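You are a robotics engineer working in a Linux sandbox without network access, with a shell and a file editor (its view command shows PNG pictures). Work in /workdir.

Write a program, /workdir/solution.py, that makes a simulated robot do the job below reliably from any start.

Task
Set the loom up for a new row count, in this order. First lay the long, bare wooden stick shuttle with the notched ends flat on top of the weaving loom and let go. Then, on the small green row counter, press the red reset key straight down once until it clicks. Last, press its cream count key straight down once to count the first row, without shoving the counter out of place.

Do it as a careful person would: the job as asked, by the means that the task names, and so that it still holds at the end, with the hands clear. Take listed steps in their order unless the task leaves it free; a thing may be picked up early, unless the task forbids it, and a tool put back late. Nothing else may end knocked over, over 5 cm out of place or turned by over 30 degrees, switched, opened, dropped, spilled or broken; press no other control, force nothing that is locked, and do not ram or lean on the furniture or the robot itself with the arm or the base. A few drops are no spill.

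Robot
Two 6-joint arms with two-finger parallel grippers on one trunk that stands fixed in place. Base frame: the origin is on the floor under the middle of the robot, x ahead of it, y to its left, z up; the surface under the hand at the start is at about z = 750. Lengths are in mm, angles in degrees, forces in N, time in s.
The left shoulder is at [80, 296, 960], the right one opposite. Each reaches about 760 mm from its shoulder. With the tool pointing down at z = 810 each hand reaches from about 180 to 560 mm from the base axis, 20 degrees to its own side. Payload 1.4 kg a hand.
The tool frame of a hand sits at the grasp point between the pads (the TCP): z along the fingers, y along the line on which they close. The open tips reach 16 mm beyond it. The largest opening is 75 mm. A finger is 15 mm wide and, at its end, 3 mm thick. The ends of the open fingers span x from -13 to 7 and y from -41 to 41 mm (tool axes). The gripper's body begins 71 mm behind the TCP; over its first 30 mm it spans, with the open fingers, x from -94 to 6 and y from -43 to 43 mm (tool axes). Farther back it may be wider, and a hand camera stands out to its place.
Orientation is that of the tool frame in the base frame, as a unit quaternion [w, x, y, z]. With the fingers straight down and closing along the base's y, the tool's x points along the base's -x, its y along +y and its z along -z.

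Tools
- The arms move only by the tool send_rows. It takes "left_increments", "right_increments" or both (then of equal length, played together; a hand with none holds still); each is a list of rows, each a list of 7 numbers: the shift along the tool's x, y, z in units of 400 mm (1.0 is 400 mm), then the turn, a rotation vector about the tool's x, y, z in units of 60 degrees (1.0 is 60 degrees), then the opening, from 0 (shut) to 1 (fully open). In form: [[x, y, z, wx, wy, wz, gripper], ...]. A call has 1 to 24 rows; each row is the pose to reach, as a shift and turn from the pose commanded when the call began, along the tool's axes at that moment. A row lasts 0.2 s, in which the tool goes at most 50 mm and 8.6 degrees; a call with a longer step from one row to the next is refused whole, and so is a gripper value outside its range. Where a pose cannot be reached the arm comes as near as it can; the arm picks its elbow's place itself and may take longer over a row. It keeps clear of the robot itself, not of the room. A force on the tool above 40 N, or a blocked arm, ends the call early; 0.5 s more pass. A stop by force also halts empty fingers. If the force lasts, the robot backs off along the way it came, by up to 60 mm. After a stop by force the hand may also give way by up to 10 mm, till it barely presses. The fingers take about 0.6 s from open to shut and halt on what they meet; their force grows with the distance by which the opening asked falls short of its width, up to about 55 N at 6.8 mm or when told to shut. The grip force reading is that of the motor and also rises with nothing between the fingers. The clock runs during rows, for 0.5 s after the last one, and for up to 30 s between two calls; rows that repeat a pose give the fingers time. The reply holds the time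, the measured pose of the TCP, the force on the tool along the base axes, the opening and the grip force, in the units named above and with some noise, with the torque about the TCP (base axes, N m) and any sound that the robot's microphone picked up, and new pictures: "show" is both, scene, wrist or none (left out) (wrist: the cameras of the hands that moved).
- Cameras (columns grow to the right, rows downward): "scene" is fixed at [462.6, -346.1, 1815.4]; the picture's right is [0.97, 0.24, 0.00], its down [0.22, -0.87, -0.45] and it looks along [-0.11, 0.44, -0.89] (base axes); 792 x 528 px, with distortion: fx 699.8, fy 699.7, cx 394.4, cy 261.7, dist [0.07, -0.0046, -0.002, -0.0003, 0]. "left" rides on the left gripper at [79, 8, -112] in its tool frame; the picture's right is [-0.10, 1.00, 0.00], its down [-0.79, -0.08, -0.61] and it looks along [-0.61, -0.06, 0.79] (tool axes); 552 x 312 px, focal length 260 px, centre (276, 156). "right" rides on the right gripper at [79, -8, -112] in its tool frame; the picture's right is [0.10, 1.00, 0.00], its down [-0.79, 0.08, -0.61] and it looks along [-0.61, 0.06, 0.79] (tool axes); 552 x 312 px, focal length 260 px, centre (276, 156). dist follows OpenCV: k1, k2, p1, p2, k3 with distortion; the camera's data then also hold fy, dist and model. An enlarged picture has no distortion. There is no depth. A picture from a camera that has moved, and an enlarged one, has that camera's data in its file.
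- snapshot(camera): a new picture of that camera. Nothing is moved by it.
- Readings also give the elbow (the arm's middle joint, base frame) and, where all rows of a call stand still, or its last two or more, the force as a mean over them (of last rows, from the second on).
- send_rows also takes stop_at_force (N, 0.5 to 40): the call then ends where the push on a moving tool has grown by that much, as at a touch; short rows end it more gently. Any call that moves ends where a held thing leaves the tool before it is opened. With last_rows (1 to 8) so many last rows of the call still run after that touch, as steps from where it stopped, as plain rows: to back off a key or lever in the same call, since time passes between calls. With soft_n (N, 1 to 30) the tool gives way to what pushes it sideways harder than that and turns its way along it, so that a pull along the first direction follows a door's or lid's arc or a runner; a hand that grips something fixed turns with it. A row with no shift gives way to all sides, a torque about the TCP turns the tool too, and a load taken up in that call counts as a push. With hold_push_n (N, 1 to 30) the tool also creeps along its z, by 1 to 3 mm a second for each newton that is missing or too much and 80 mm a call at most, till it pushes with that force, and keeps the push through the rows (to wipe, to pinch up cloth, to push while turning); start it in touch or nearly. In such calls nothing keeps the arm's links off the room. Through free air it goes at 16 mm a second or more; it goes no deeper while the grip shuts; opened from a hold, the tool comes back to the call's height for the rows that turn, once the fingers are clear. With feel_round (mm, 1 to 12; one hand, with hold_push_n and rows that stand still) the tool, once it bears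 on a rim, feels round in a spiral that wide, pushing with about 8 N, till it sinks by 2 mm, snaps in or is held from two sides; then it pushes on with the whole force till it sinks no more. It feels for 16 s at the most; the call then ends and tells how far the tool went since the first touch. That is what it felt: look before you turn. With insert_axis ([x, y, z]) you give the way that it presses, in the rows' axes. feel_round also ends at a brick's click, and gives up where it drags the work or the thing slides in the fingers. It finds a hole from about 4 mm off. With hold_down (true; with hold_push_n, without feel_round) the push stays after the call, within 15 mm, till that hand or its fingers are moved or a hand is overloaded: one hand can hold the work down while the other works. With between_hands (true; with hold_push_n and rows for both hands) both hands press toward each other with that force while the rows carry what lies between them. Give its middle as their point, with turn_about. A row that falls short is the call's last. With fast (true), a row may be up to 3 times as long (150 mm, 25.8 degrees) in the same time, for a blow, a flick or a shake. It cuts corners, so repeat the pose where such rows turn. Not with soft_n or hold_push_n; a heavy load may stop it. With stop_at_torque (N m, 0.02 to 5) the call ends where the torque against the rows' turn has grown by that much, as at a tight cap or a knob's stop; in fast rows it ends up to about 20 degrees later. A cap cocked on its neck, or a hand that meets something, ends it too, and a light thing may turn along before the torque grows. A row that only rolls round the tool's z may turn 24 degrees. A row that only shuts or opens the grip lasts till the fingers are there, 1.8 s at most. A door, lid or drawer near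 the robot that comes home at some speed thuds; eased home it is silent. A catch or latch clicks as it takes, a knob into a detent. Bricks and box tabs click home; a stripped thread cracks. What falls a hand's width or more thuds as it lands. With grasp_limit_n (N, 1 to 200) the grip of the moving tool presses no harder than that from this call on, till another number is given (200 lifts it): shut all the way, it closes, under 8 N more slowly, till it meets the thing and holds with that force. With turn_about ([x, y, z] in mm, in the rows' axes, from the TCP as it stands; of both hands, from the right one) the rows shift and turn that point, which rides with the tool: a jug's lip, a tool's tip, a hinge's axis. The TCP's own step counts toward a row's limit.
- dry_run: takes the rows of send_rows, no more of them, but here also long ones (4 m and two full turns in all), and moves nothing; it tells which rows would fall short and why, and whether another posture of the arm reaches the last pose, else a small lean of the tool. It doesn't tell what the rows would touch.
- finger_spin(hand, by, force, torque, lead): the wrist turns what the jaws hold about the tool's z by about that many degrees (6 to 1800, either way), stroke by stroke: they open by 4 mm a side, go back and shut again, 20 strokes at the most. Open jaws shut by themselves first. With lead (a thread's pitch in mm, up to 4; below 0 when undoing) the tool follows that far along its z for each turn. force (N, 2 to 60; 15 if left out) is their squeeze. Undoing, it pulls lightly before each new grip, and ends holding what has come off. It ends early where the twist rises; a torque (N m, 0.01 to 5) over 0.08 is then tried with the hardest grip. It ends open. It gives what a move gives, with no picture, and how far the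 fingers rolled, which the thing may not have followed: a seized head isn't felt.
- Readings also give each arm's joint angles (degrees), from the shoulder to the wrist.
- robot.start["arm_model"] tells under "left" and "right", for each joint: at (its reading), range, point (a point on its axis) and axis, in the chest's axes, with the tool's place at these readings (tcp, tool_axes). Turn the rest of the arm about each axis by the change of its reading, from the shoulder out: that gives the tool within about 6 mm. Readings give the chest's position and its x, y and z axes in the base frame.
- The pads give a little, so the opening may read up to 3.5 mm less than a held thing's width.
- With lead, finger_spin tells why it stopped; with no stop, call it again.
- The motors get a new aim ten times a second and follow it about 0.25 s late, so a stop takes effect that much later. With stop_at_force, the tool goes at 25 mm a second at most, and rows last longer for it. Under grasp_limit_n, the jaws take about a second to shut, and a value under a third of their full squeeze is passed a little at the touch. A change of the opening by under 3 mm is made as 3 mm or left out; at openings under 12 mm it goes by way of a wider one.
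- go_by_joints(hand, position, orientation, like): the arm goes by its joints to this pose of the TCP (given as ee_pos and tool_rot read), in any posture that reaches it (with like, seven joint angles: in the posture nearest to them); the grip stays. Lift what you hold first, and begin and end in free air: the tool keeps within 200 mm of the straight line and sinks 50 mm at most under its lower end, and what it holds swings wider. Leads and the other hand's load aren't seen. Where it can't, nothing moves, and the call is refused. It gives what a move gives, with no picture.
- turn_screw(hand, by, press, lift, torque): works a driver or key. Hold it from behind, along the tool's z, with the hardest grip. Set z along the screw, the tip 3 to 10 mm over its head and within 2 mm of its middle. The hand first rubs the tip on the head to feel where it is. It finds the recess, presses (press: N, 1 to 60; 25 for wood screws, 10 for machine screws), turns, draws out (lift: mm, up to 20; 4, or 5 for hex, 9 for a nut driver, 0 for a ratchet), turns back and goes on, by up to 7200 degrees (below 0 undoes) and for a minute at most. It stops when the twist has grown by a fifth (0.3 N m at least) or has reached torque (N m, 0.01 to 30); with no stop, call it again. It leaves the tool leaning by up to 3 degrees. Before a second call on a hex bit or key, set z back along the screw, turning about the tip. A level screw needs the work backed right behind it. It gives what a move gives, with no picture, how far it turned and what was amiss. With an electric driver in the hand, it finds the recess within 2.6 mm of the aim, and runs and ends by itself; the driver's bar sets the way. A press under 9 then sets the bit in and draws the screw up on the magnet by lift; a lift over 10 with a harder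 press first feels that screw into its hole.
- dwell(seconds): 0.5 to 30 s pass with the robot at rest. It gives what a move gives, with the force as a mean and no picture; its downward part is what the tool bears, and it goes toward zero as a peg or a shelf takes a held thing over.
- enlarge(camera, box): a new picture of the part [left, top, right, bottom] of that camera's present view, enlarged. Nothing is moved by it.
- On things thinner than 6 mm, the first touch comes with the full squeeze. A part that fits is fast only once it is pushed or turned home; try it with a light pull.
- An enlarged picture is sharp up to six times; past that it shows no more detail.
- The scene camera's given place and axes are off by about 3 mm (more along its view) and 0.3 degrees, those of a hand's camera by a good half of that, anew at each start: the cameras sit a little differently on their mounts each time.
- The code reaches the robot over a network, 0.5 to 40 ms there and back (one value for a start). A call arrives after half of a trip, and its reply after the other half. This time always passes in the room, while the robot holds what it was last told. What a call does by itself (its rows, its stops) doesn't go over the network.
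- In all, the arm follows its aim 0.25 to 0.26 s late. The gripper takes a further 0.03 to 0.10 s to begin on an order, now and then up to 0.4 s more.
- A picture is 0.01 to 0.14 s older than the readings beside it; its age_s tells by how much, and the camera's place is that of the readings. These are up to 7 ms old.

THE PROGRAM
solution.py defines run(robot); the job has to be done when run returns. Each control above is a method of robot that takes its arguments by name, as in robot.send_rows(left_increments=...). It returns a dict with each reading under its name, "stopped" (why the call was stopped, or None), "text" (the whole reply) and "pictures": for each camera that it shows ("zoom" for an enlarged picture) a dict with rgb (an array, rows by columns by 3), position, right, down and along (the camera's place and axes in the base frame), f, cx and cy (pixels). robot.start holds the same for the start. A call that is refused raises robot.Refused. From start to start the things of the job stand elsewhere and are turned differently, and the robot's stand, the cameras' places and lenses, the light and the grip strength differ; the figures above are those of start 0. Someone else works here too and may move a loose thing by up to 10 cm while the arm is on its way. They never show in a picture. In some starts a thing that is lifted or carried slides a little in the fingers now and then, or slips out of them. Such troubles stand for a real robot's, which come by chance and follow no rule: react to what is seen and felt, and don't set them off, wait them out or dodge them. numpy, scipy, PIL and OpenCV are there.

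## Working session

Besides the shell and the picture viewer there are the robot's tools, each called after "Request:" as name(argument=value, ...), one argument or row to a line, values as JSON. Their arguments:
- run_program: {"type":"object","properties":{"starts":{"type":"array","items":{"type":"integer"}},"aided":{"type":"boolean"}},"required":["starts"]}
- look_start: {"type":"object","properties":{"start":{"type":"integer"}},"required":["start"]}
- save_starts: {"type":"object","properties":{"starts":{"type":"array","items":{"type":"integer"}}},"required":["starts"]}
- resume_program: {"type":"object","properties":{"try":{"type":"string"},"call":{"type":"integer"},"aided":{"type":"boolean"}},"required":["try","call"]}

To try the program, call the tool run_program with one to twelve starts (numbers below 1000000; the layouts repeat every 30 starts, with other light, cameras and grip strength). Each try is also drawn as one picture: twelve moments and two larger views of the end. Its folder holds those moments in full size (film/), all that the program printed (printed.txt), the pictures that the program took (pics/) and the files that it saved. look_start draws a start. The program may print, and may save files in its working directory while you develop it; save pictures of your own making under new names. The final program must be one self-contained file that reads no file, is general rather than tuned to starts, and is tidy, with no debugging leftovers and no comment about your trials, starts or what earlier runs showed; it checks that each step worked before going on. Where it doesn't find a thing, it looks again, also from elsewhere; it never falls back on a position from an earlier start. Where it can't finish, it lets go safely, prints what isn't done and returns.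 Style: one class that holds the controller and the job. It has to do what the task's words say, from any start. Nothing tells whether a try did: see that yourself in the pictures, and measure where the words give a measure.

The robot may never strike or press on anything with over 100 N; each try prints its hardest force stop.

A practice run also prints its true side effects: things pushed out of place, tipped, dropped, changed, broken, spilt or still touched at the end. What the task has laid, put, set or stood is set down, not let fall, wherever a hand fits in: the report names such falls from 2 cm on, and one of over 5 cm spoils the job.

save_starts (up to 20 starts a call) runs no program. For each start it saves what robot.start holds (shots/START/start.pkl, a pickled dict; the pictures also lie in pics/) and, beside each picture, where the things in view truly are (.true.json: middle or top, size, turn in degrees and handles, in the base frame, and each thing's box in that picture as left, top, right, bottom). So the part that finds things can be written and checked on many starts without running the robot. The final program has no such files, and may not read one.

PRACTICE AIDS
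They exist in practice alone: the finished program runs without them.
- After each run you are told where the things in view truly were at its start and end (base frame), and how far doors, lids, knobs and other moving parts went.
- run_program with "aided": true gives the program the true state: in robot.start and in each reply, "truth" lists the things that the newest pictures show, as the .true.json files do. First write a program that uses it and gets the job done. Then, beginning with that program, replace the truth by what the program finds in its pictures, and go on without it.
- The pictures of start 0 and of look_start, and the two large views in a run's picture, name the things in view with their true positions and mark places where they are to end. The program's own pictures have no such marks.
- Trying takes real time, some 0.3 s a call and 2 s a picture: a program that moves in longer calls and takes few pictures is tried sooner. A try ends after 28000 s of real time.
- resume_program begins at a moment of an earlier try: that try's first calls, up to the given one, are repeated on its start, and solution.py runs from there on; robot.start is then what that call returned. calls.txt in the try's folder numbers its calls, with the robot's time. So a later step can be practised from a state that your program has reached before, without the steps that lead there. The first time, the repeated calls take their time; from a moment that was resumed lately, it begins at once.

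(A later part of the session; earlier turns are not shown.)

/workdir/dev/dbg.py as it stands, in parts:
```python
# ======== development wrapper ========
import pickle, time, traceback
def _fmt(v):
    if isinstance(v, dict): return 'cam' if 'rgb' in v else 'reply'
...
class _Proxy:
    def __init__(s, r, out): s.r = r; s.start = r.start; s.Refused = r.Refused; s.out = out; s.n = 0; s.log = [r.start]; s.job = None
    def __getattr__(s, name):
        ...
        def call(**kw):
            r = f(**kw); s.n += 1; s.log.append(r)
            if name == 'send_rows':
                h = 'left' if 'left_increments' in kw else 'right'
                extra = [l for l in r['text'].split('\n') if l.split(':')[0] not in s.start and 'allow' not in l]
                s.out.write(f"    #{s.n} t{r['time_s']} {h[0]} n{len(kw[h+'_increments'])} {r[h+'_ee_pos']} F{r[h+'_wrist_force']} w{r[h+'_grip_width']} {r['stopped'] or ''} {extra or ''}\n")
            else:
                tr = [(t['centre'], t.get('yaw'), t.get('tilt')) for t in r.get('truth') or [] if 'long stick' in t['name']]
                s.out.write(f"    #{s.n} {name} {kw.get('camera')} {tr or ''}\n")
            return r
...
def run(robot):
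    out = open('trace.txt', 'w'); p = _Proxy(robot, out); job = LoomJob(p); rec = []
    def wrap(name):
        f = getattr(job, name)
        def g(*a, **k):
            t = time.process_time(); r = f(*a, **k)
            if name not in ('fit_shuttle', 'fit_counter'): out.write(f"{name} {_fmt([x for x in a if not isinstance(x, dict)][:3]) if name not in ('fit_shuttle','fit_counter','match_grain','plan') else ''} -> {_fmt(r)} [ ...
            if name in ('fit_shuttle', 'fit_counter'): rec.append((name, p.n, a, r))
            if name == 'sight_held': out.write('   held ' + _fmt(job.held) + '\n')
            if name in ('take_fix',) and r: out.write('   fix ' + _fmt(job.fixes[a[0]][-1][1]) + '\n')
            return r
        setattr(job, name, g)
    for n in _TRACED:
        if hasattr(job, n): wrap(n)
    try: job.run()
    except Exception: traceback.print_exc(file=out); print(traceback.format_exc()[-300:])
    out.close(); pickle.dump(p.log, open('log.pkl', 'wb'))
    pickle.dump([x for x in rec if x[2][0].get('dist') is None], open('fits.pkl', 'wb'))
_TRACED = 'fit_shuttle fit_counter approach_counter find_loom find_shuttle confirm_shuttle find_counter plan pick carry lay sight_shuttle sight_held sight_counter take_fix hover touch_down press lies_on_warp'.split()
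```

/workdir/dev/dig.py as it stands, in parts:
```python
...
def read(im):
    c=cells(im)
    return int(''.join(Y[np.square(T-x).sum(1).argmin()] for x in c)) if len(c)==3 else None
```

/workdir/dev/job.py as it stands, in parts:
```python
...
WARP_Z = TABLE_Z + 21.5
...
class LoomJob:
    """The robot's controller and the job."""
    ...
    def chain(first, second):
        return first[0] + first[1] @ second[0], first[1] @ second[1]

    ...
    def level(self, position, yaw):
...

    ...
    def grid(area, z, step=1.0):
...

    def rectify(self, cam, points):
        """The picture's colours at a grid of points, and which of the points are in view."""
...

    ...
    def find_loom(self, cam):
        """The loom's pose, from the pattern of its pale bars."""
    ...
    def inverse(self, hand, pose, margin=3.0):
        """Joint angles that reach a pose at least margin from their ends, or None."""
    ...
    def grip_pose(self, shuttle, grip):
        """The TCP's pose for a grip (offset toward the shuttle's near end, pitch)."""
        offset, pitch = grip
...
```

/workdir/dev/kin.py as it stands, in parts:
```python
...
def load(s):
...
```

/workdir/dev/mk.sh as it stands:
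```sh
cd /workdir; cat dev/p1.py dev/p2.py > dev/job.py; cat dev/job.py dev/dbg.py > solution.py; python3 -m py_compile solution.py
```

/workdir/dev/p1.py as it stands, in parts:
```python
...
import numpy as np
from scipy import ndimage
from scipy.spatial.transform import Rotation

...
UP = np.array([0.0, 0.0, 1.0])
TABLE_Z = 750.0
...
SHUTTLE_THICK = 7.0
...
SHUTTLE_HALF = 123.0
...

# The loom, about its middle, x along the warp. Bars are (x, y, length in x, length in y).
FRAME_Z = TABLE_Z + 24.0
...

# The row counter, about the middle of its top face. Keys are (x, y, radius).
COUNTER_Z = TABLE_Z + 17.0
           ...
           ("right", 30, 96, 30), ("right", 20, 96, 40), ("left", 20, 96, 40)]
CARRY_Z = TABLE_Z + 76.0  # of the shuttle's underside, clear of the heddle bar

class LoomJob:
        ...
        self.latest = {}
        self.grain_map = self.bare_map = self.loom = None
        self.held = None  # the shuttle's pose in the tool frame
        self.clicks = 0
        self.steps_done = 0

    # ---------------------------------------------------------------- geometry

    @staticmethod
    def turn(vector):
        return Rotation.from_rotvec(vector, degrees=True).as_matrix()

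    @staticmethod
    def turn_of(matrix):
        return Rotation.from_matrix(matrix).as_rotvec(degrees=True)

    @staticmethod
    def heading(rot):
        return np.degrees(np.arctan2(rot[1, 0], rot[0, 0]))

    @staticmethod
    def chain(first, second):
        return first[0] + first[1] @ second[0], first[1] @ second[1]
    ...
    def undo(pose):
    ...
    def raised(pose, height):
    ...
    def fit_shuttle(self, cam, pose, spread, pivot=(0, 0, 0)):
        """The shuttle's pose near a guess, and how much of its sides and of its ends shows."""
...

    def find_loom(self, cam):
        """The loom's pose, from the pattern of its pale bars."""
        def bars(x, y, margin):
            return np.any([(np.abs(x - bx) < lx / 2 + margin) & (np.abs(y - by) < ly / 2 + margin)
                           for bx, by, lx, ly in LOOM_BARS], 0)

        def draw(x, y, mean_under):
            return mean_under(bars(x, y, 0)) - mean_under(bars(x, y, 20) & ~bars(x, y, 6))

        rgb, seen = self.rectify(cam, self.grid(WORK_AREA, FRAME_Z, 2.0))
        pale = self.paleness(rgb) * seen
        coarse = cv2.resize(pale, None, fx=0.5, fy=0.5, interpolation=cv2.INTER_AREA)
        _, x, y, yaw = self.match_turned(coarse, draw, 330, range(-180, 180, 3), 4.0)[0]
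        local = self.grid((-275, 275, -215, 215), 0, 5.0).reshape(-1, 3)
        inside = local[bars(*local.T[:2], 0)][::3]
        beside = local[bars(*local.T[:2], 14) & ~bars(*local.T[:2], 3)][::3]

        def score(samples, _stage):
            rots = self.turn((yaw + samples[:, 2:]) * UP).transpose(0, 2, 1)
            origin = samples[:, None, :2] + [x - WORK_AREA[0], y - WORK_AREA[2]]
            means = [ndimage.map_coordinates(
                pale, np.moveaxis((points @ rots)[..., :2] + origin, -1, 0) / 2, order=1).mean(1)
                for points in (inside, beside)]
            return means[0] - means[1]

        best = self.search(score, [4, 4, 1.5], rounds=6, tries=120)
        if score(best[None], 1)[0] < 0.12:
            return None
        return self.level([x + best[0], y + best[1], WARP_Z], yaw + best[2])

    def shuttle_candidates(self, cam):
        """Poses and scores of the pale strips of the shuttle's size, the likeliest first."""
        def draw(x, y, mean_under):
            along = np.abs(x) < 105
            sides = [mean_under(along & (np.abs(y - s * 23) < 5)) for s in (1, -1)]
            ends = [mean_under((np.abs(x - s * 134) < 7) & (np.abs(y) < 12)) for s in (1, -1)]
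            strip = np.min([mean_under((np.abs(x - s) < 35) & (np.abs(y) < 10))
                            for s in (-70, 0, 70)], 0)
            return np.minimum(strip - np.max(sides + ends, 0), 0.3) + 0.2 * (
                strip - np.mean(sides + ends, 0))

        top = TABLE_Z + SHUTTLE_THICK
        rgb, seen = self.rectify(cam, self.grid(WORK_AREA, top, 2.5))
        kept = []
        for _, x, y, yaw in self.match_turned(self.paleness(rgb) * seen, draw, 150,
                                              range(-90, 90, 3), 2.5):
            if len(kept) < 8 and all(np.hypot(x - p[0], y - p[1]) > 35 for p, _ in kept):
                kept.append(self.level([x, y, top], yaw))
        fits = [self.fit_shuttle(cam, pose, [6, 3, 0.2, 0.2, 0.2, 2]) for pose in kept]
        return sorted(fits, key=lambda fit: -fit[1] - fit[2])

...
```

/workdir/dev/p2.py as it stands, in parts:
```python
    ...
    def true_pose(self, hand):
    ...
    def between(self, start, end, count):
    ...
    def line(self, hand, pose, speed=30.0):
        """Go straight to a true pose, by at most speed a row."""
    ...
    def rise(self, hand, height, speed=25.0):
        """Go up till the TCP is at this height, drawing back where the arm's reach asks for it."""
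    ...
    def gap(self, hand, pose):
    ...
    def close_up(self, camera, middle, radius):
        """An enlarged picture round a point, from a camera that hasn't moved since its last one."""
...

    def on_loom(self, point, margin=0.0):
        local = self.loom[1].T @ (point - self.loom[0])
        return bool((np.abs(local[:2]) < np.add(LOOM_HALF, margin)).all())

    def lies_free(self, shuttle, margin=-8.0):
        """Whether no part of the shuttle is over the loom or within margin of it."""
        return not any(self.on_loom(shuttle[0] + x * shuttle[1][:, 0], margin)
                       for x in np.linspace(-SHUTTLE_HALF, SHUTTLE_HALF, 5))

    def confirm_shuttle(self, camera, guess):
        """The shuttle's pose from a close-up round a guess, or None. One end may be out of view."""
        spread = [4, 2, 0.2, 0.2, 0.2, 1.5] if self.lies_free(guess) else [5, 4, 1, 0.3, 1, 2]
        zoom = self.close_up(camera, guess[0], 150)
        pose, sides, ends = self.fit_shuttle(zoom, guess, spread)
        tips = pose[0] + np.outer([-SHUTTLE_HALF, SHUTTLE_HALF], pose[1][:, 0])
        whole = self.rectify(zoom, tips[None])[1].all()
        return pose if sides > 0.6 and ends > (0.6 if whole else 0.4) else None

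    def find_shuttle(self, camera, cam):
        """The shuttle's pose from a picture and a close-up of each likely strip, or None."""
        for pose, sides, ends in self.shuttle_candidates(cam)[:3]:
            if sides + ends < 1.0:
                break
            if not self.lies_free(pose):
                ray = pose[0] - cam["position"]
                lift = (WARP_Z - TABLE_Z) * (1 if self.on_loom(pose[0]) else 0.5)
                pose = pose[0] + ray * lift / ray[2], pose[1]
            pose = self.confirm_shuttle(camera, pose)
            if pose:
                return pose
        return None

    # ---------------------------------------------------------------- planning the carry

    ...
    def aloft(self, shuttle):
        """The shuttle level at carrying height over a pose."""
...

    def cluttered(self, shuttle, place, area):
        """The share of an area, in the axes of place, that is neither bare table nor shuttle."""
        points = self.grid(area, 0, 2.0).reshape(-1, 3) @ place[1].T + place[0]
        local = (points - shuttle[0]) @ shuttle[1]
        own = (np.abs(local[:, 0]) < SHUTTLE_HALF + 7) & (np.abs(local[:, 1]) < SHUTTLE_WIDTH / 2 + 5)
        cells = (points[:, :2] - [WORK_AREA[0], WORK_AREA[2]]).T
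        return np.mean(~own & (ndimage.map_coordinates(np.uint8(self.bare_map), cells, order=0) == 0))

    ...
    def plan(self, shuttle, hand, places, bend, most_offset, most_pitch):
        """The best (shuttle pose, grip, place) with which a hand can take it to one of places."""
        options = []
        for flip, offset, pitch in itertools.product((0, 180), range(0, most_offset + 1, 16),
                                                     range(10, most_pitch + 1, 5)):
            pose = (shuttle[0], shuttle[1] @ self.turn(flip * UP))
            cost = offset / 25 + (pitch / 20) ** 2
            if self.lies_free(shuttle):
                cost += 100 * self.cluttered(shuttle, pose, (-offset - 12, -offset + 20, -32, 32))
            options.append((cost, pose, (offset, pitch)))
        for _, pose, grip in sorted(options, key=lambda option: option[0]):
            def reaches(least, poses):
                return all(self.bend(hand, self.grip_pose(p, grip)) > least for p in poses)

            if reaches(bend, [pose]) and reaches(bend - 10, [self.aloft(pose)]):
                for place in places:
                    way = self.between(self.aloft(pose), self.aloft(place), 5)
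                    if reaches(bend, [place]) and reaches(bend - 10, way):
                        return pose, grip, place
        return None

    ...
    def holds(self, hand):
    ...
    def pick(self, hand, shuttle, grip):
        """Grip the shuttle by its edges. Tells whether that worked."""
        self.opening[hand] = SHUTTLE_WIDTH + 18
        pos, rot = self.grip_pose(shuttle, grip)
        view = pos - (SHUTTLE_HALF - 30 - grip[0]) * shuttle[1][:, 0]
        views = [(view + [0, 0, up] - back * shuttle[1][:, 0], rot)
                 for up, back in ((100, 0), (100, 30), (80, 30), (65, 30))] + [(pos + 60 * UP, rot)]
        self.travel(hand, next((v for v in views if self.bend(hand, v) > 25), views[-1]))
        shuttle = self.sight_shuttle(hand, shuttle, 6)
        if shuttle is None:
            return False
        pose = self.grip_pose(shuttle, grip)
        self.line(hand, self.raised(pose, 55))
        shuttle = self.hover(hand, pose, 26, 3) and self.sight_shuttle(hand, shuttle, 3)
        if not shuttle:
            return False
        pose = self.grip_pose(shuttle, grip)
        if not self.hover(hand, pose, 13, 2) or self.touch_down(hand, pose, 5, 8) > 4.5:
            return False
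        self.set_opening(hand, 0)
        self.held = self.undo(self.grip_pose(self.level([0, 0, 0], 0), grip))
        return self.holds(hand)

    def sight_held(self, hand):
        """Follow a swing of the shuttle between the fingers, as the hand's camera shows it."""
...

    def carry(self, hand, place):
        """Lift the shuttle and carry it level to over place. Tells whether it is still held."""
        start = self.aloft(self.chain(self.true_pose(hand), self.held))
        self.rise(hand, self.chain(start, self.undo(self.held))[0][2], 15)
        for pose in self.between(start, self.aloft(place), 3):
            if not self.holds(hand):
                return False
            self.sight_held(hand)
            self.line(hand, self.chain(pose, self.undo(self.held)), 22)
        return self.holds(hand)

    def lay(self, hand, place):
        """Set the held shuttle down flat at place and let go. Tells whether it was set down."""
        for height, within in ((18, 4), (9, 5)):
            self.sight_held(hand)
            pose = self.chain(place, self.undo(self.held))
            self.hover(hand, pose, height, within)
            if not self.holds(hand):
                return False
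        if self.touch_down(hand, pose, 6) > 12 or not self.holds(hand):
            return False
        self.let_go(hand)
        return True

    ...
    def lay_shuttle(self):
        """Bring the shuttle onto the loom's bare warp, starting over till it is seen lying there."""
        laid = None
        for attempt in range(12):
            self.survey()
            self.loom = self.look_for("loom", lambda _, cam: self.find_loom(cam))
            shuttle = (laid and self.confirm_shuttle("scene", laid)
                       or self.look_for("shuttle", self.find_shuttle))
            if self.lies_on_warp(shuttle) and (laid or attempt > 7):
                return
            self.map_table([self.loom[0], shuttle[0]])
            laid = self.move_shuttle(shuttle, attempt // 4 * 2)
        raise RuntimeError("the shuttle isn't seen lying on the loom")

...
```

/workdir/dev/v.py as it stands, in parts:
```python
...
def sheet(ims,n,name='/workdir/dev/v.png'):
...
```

View /workdir/dev/v.png

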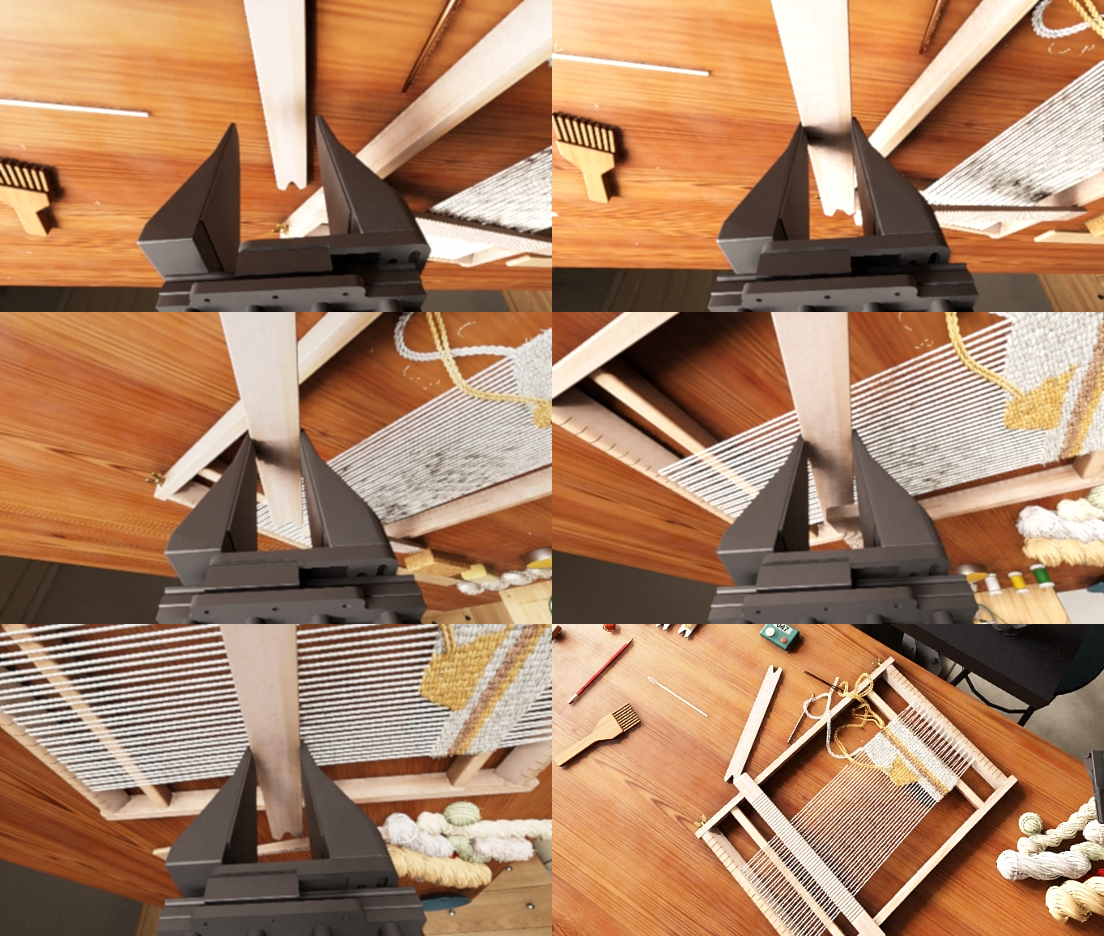

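```bash
cd /workdir/dev; python3 - <<'E'
from v import *
from job import *
class Rb: pass
S=pickle.load(open('/workdir/shots/8/start.pkl','rb')); rb=Rb(); rb.start=S; j=LoomJob(rb)
print(np.array(S['arm_model']['left']['range']))
for lx in (444,494,544):
    j.loom=j.level([lx+6,244,WARP_Z],-14)
    for sign in (-1,1):
      for grip in ((0,10),(0,30),(64,30)):
        out=[]
        for y,z in ((13,7),(13,62),(-140,62),(-290,62)):
            p=j.chain(j.loom,j.level([20,y,z],sign*90)); q=j.inverse('left',j.grip_pose(p,grip))
            out.append(None if q is None else q.round().astype(int).tolist()[2:])
        print(lx,sign,grip,out)
# heddle height: rectify at several heights from starts with different cameras
ims=[]
import json,glob
for st in (8,35,51,24):
    run=glob.glob(f'/workdir/runs/01[78]_start{st}')[-1]
    L=pickle.load(open(run+'/log.pkl','rb')); P=[list(r['pictures'].values())[0] for r in L[1:] if r.get('pictures')]
    rb.start=L[0]; j=LoomJob(rb); lo=j.find_loom(P[0]); c=P[2]
    print(st,lo[1].T@(c['position']-lo[0]))
    for z in (774,795):
        pts=j.grid((60,280,-230,230),z-WARP_Z,0.8)@lo[1].T+lo[0]
        im=j.rectify(c,pts)[0]
        for y in (-188,188): im[:,int((y+230)/.8)]=(0,0,255)
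        for x in (112,142): im[int((x-60)/.8)]=(0,0,255)
        ims.append(im)
sheet(ims,2)
E
```

```text
[[-148.  173.]
 [ -88.  118.]
 [   0.    0.]
 [   2.  175.]
 [ -88.   88.]
 [   2.  178.]
 [-118.  118.]]
444 -1 (0, 10) [[92, 48, 80, -95], [87, 58, 80, -95], [83, 56, 80, -74], [56, 64, 82, -57]]
444 -1 (0, 30) [[85, 57, 61, -106], [80, 67, 61, -106], [89, 51, 60, -82], [78, 45, 63, -61]]
444 -1 (64, 30) [[75, 66, 62, -115], [70, 75, 62, -115], [88, 57, 60, -92], [85, 46, 62, -69]]
444 1 (0, 10) [[91, 45, 100, 80], [86, 55, 100, 80], [84, 60, 100, 102], None]
444 1 (0, 30) [[93, 45, 120, 89], [88, 55, 120, 89], [73, 73, 118, 113], None]
444 1 (64, 30) [[89, 52, 120, 99], [85, 62, 120, 99], None, None]
494 -1 (0, 10) [[72, 57, 80, -96], [67, 66, 80, -96], [64, 64, 80, -77], [18, 84, 81, -61]]
494 -1 (0, 30) [[63, 67, 61, -106], [57, 77, 61, -106], [70, 60, 60, -84], [58, 56, 62, -65]]
494 -1 (64, 30) [[48, 78, 62, -114], None, [68, 66, 60, -94], [66, 56, 61, -73]]
494 1 (0, 10) [[72, 54, 100, 80], [66, 64, 100, 80], [65, 68, 100, 99], None]
494 1 (0, 30) [[75, 52, 120, 88], [70, 62, 120, 88], [52, 80, 119, 109], None]
494 1 (64, 30) [[71, 59, 120, 97], [66, 68, 120, 97], None, None]
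544 -1 (0, 10) [[43, 71, 80, -97], [31, 83, 80, -97], [30, 81, 80, -80], None]
544 -1 (0, 30) [None, None, [40, 75, 60, -86], None]
544 -1 (64, 30) [None, None, [34, 82, 60, -95], [36, 72, 61, -76]]
544 1 (0, 10) [[42, 68, 100, 79], [29, 81, 100, 79], [31, 83, 100, 97], None]
544 1 (0, 30) [[49, 64, 120, 86], [40, 75, 120, 86], None, None]
544 1 (64, 30) [[44, 71, 120, 95], [34, 82, 120, 95], None, None]
8 [  64.94151069   38.44634938 1025.5       ]
35 [ 422.94482727   63.30877968 1298.4       ]
51 [ 99.80080656 212.14471916 988.8       ]
24 [ 222.98016444  295.52089771 1301.9       ]
```

View /workdir/dev/v.png

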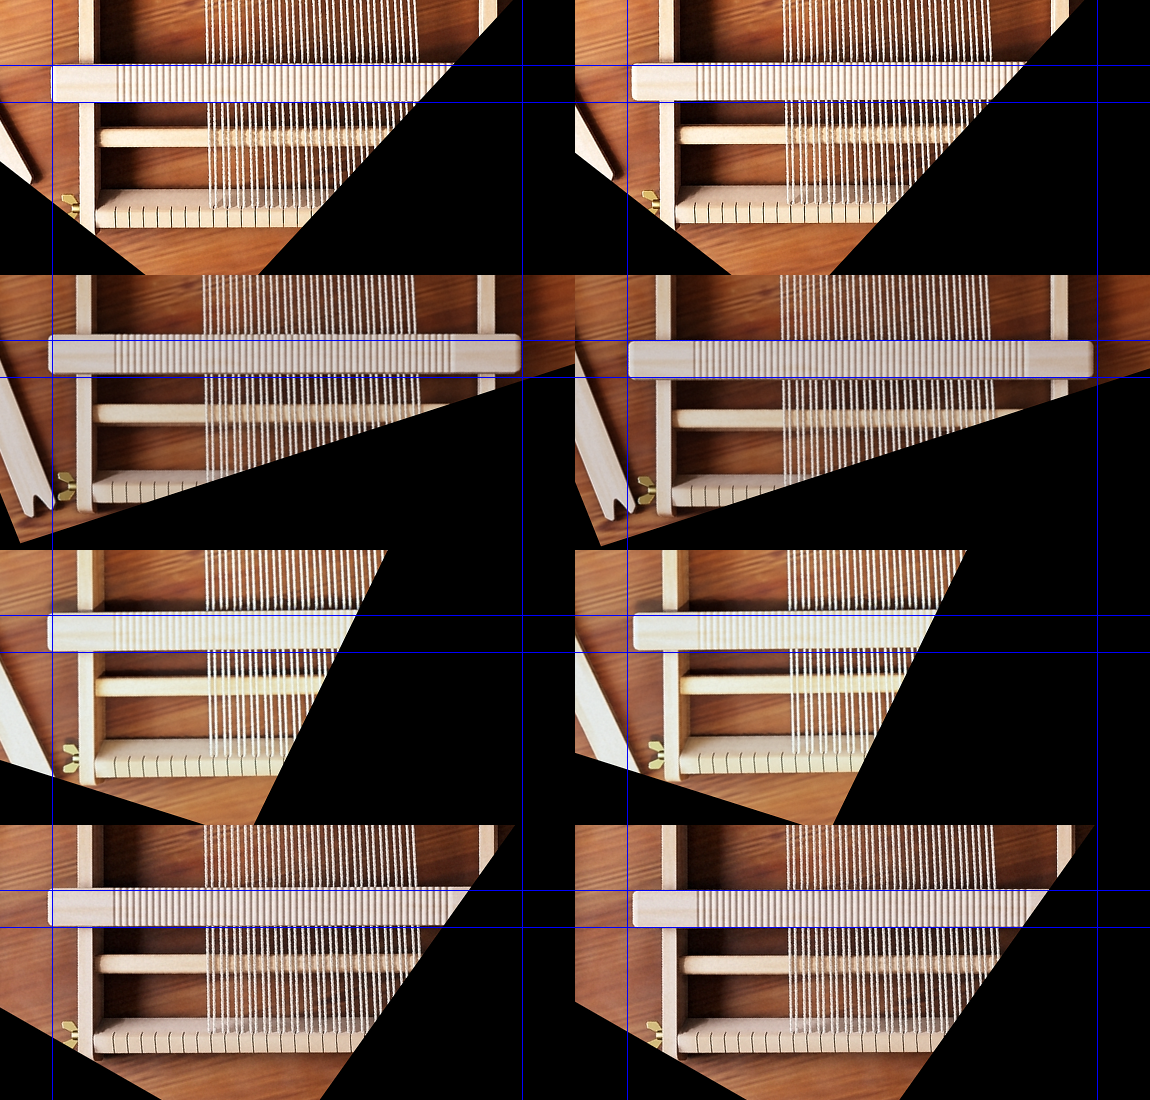

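```bash
cd /workdir; cp dev/p1.py dev/p1_018.py; cp dev/p2.py dev/p2_018.py; python3 - <<'E'
s=open('dev/p1.py').read()
s=s.replace("from scipy import ndimage\n","from scipy import ndimage, optimize\n")
a=s.index("# The loom, about its middle"); b=s.index("# The row counter")
s=s[:a]+'''# The loom, about its middle, x along the warp. Parts are (x, y, length in x, length in y, height).
FRAME_Z = TABLE_Z + 24.0
WARP_Z = TABLE_Z + 21.5
LOOM_HALF = (250.0, 168.0)
LOOM_BARS = [(0, 160, 496, 16, 24), (0, -160, 496, 16, 24), (226, 0, 30, 320, 21), (-226, 0, 30, 320, 21),
             (127, 0, 30, 376, 43), (170, 0, 15, 320, 19), (-164, 0, 15, 320, 19)]
WARP = (0, 16, 452, 163, 21.5)
BARE_WARP = (-35.0, 95.0, -65.0, 98.0)  # x from, x to, y from, y to
OVERHANGS = [(127, -178, 0), (127, 178, 0), (228, -182, 0), (-224, -182, 0)]  # heddle ends, wing nuts
WAY_IN = (-20.0, -240.0)  # a spot beside the loom from which the way onto it misses the loose heddle

'''+s[b:]
s=s.replace("CARRY_Z = TABLE_Z + 76.0  # of the shuttle's underside, clear of the heddle bar","CARRY_Z = TABLE_Z + 72.0  # of the shuttle's underside")
s=s.replace('''            return np.any([(np.abs(x - bx) < lx / 2 + margin) & (np.abs(y - by) < ly / 2 + margin)
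                           for bx, by, lx, ly in LOOM_BARS], 0)
''','''            return self.heights(LOOM_BARS, x, y, margin) > 0
''')
s=s.replace('''    def find_loom(self, cam):''','''    @staticmethod
    def heights(parts, x, y, margin=0.0):
        """How high these parts of the loom, widened by margin, stand at points in its axes."""
        return np.max([top * ((np.abs(x - px) < lx / 2 + margin) & (np.abs(y - py) < ly / 2 + margin))
                       for px, py, lx, ly, top in parts], 0)

    def find_loom(self, cam):''')
s=s.replace('''    def shuttle_candidates(self, cam):''','''    def on_loom(self, point, margin=0.0):
        local = self.loom[1].T @ (point - self.loom[0])
        return bool((np.abs(local[:2]) < np.add(LOOM_HALF, margin)).all())

    def lies_free(self, shuttle, margin=-6.0):
        """Whether no part of the shuttle is over the loom or within margin of it."""
        return not any(self.on_loom(shuttle[0] + x * shuttle[1][:, 0], margin)
                       for x in np.linspace(-SHUTTLE_HALF, SHUTTLE_HALF, 5))

    def at_rest(self, cam, shuttle):
        """How a shuttle rests on table and loom that a camera sees where this one is."""
        if self.lies_free(shuttle):
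            return shuttle
        face = self.grid((-120, 121, -12, 13), 0, 4.0).reshape(-1, 3)
        ray = shuttle[0] - cam["position"]
        middle, rot = self.level(shuttle[0], self.heading(shuttle[1]))
        for _ in range(3):
            x, y, _ = ((face @ rot.T + middle - self.loom[0]) @ self.loom[1]).T
            floor = self.heights(LOOM_BARS + [WARP], x, y)
            *slopes, height = optimize.linprog(UP, -face - UP, -floor, bounds=(None, None)).x
            middle = middle + ray * (TABLE_Z + height + SHUTTLE_THICK - middle[2]) / ray[2]
        return middle, rot @ self.turn(np.degrees(np.arctan([slopes[1], -slopes[0], 0])))

    def shuttle_candidates(self, cam):''')
s=s.replace('''        fits = [self.fit_shuttle(cam, pose, [6, 3, 0.2, 0.2, 0.2, 2]) for pose in kept]
''','''        fits = [self.fit_shuttle(cam, self.at_rest(cam, pose), [6, 3, 0.2, 0.2, 0.2, 2]) for pose in kept]
''')
open('dev/p1.py','w').write(s)

s=open('dev/p2.py').read()
a=s.index("    def on_loom(self, point"); b=s.index("    def confirm_shuttle")
s=s[:a]+s[b:]
a=s.index("        for pose, sides, ends in self.shuttle_candidates(cam)[:3]:"); b=s.index("    # ---------------------------------------------------------------- planning")
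s=s[:a]+'''        for guess, sides, ends in self.shuttle_candidates(cam)[:3]:
            pose = sides + ends > 0.9 and self.confirm_shuttle(camera, self.at_rest(cam, guess))
            if pose:
                return pose
        return None

'''+s[b:]
s=s.replace('''    def cluttered(self''','''    def route(self, shuttle, place):
        """Poses at carrying height on the way from the shuttle's pose to place."""
        stops = [self.aloft(shuttle), self.aloft(place)]
        if self.lies_free(shuttle) and self.on_loom(place[0]):
            yaw = 0.45 * self.heading(self.loom[1].T @ place[1])
            stops.insert(1, self.aloft(self.chain(self.loom, self.level([*WAY_IN, 0], yaw))))
        return [pose for start, end in zip(stops, stops[1:]) for pose in self.between(start, end, 2)]

    def cluttered(self''')
s=s.replace('''                    way = self.between(self.aloft(pose), self.aloft(place), 5)
                    if reaches(bend, [place]) and reaches(bend - 10, way):''','''                    if (abs(self.heading(pose[1].T @ place[1])) < 135 and reaches(bend, [place])
                            and reaches(bend - 10, self.route(pose, place))):''')
a=s.index("    def carry(self, hand, place):"); b=s.index("    def lay(self, hand, place):")
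s=s[:a]+'''    def swing_clear(self, hand):
        """Swing the gripped shuttle on the table away from the heddle's end or a wing nut over it."""
        for _ in range(5):
            pos, rot = self.true_pose(hand)
            middle, axes = self.chain((pos, rot), self.held)
            spots = (np.array(OVERHANGS) @ self.loom[1].T + self.loom[0] - middle) @ axes
            near = [x for x, y, _ in spots if abs(x) < SHUTTLE_HALF + 26 and abs(y) < 38]
            if not near:
                return
            pivot = middle - np.sign(near[0]) * SHUTTLE_HALF * axes[:, 0]
            swing = self.turn(3.5 * np.sign(near[0] * (middle - self.loom[0]) @ axes[:, 1]) * UP)
            self.line(hand, (pivot + swing @ (pos - pivot) + 3 * UP, swing @ rot), 8)

    def carry(self, hand, place):
        """Lift the shuttle and carry it level to over place. Tells whether it is still held."""
        shuttle = self.chain(self.true_pose(hand), self.held)
        self.rise(hand, self.chain(self.aloft(shuttle), self.undo(self.held))[0][2], 15)
        for stop in self.route(shuttle, place):
            if not self.holds(hand):
                return False
            self.sight_held(hand)
            pose = self.chain(stop, self.undo(self.held))
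            self.line(hand, self.raised(pose, max(0.7 * self.gap(hand, pose), 0)), 22)
        return self.holds(hand)

'''+s[b:]
s=s.replace('''        self.held = self.undo(self.grip_pose(self.level([0, 0, 0], 0), grip))
        return self.holds(hand)''','''        self.held = self.undo(self.grip_pose(self.level([0, 0, 0], 0), grip))
        if self.holds(hand) and self.lies_free(shuttle):
            self.swing_clear(hand)
        return self.holds(hand)''')
open('dev/p2.py','w').write(s)

s=open('dev/dbg.py').read()
s=s.replace('''            r = f(**kw); s.n += 1''','''            if DROP and name == 'send_rows' and s.carrying and 'left_increments' in kw and s.drop is not None:
                rows = kw['left_increments']; y0 = s.job.true_pose('left')[0]
                if y0[2] > 815:
                    if s.drop < len(rows):
                        for row in rows[s.drop:]: row[6] = 0.6
                        s.drop = None; s.out.write('FORCED DROP\\n')
                    else: s.drop -= len(rows)
            r = f(**kw); s.n += 1''')
s=s.replace("s.job = None","s.job = None; s.carrying = False; s.drop = DROP and DROP[int(abs(r.start['left_ee_pos'][0] * 10 + r.start['right_ee_pos'][1] * 30)) % len(DROP)]")
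s=s.replace("job = LoomJob(p); rec = []","job = p.job = LoomJob(p); rec = []")
s=s.replace("t = time.process_time(); r = f(*a, **k)","t = time.process_time()\n            if name == 'carry': p.carrying = True\n            r = f(*a, **k)\n            if name == 'carry': p.carrying = False")
s=s.replace("import pickle, time, traceback","import pickle, time, traceback\nDROP = None")
s=s.replace("plan pick carry","plan swing_clear pick carry")
open('dev/dbg.py','w').write(s)
E
sh dev/mk.sh; cd dev; cat > t9.py <<'E'
from v import *
from job import *
import time
class Rb: pass
L=pickle.load(open('/workdir/runs/018_start35/log.pkl','rb'))
rb=Rb(); rb.start=L[0]; j=LoomJob(rb)
idx=[i for i,r in enumerate(L) if i>28 and r.get('pictures')]
P=[list(L[i]['pictures'].values())[0] for i in idx]
print([(i,list(L[i]['pictures'])) for i in idx[:8]])
print([t for t in L[idx[0]]['truth'] if 'long stick' in t['name']])
j.loom=j.find_loom(P[0]); t=time.time()
E=lambda p:(p[0].round(1),Rotation.from_matrix(p[1]).as_euler('ZYX',degrees=True).round(1))
for p,a,b in j.shuttle_candidates(P[0])[:3]: print(E(p),a,b)
print(time.time()-t)
j.close_up=lambda *a:P[1]
print(E(j.find_shuttle('scene',P[0])))
E
python3 t9.py; for i in 0 1 2 3 4 5; do OMP_NUM_THREADS=1 python3 t8.py $i > /tmp/t8_$i.txt 2>&1 & done; wait; cat /tmp/t8_*.txt | grep -o ':[0-9][lr][(N]' | sort | uniq -c; grep -h Error /tmp/t8_*
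```

```text
[(31, ['scene']), (32, ['zoom']), (33, ['zoom']), (34, ['zoom']), (36, ['left']), (37, ['zoom']), (43, ['left']), (44, ['zoom'])]
[{'name': 'long stick shuttle', 'centre': [530.0, 46.0, 781.0], 'size': [250.0, 28.0, 7.0], 'yaw': 22.0, 'tilt': 14, 'foot_top_z': [750.0, 812.0]}]
(array([528.1,  43.7, 789.8]), array([ 22.3, -14.5, -10.1])) 0.8833333333333333 0.8333333333333334
(array([634.5, 271.3, 800. ]), array([76.3,  0. ,  0. ])) 0.9333333333333333 0.375
(array([341. , 276.6, 778.5]), array([75.6, -0. ,  0. ])) 0.8666666666666667 0.25
5.321281433105469
(array([526.8,  43.7, 789.8]), array([ 22. , -13.2, -10.7]))
    100 :0l(
     30 :1r(
      2 :3r(
```

```bash
cd /workdir; python3 - <<'E'
s=open('dev/p2.py').read()
a=s.index("    def confirm_shuttle"); b=s.index("    def find_shuttle")
s=s[:a]+'''    def confirm_shuttle(self, camera, guess, least_ends=0.6):
        """The shuttle's pose from a close-up round a guess, or None."""
        spread = [4, 2, 0.2, 0.2, 0.2, 1.5] if self.lies_free(guess) else [5, 4, 1, 0.3, 1, 2]
        pose, sides, ends = self.fit_shuttle(self.close_up(camera, guess[0], 150), guess, spread)
        return pose if sides > 0.6 and ends > least_ends else None

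'''+s[b:]
s=s.replace('self.confirm_shuttle("scene", laid)','self.confirm_shuttle("scene", laid, 0.35)')
s=s.replace('''            shuttle = (laid and self.confirm''','''            # One end is proof enough where it was just laid: the other may be out of view.
            shuttle = (laid and self.confirm''')
open('dev/p2.py','w').write(s)
E
sed -i 's/^DROP = .*/DROP = [6, 9, 12, 14, 16, 19]/' dev/dbg.py; sh dev/mk.sh; cd dev; python3 - <<'E'
import pickle
D=[6, 9, 12, 14, 16, 19]
for st in range(60):
    S=pickle.load(open(f'/workdir/shots/{st}/start.pkl','rb'))
    print(st,D[int(abs(S['left_ee_pos'][0]*10+S['right_ee_pos'][1]*30))%6],end='; ')
E
```

```text
0 6; 1 9; 2 12; 3 16; 4 14; 5 16; 6 19; 7 9; 8 16; 9 12; 10 14; 11 19; 12 12; 13 9; 14 19; 15 19; 16 6; 17 12; 18 16; 19 14; 20 19; 21 6; 22 12; 23 14; 24 19; 25 9; 26 6; 27 14; 28 19; 29 12; 30 12; 31 6; 32 14; 33 14; 34 16; 35 9; 36 16; 37 9; 38 14; 39 14; 40 14; 41 9; 42 19; 43 12; 44 12; 45 14; 46 14; 47 6; 48 6; 49 9; 50 14; 51 16; 52 9; 53 14; 54 19; 55 6; 56 16; 57 9; 58 12; 59 9; 
```

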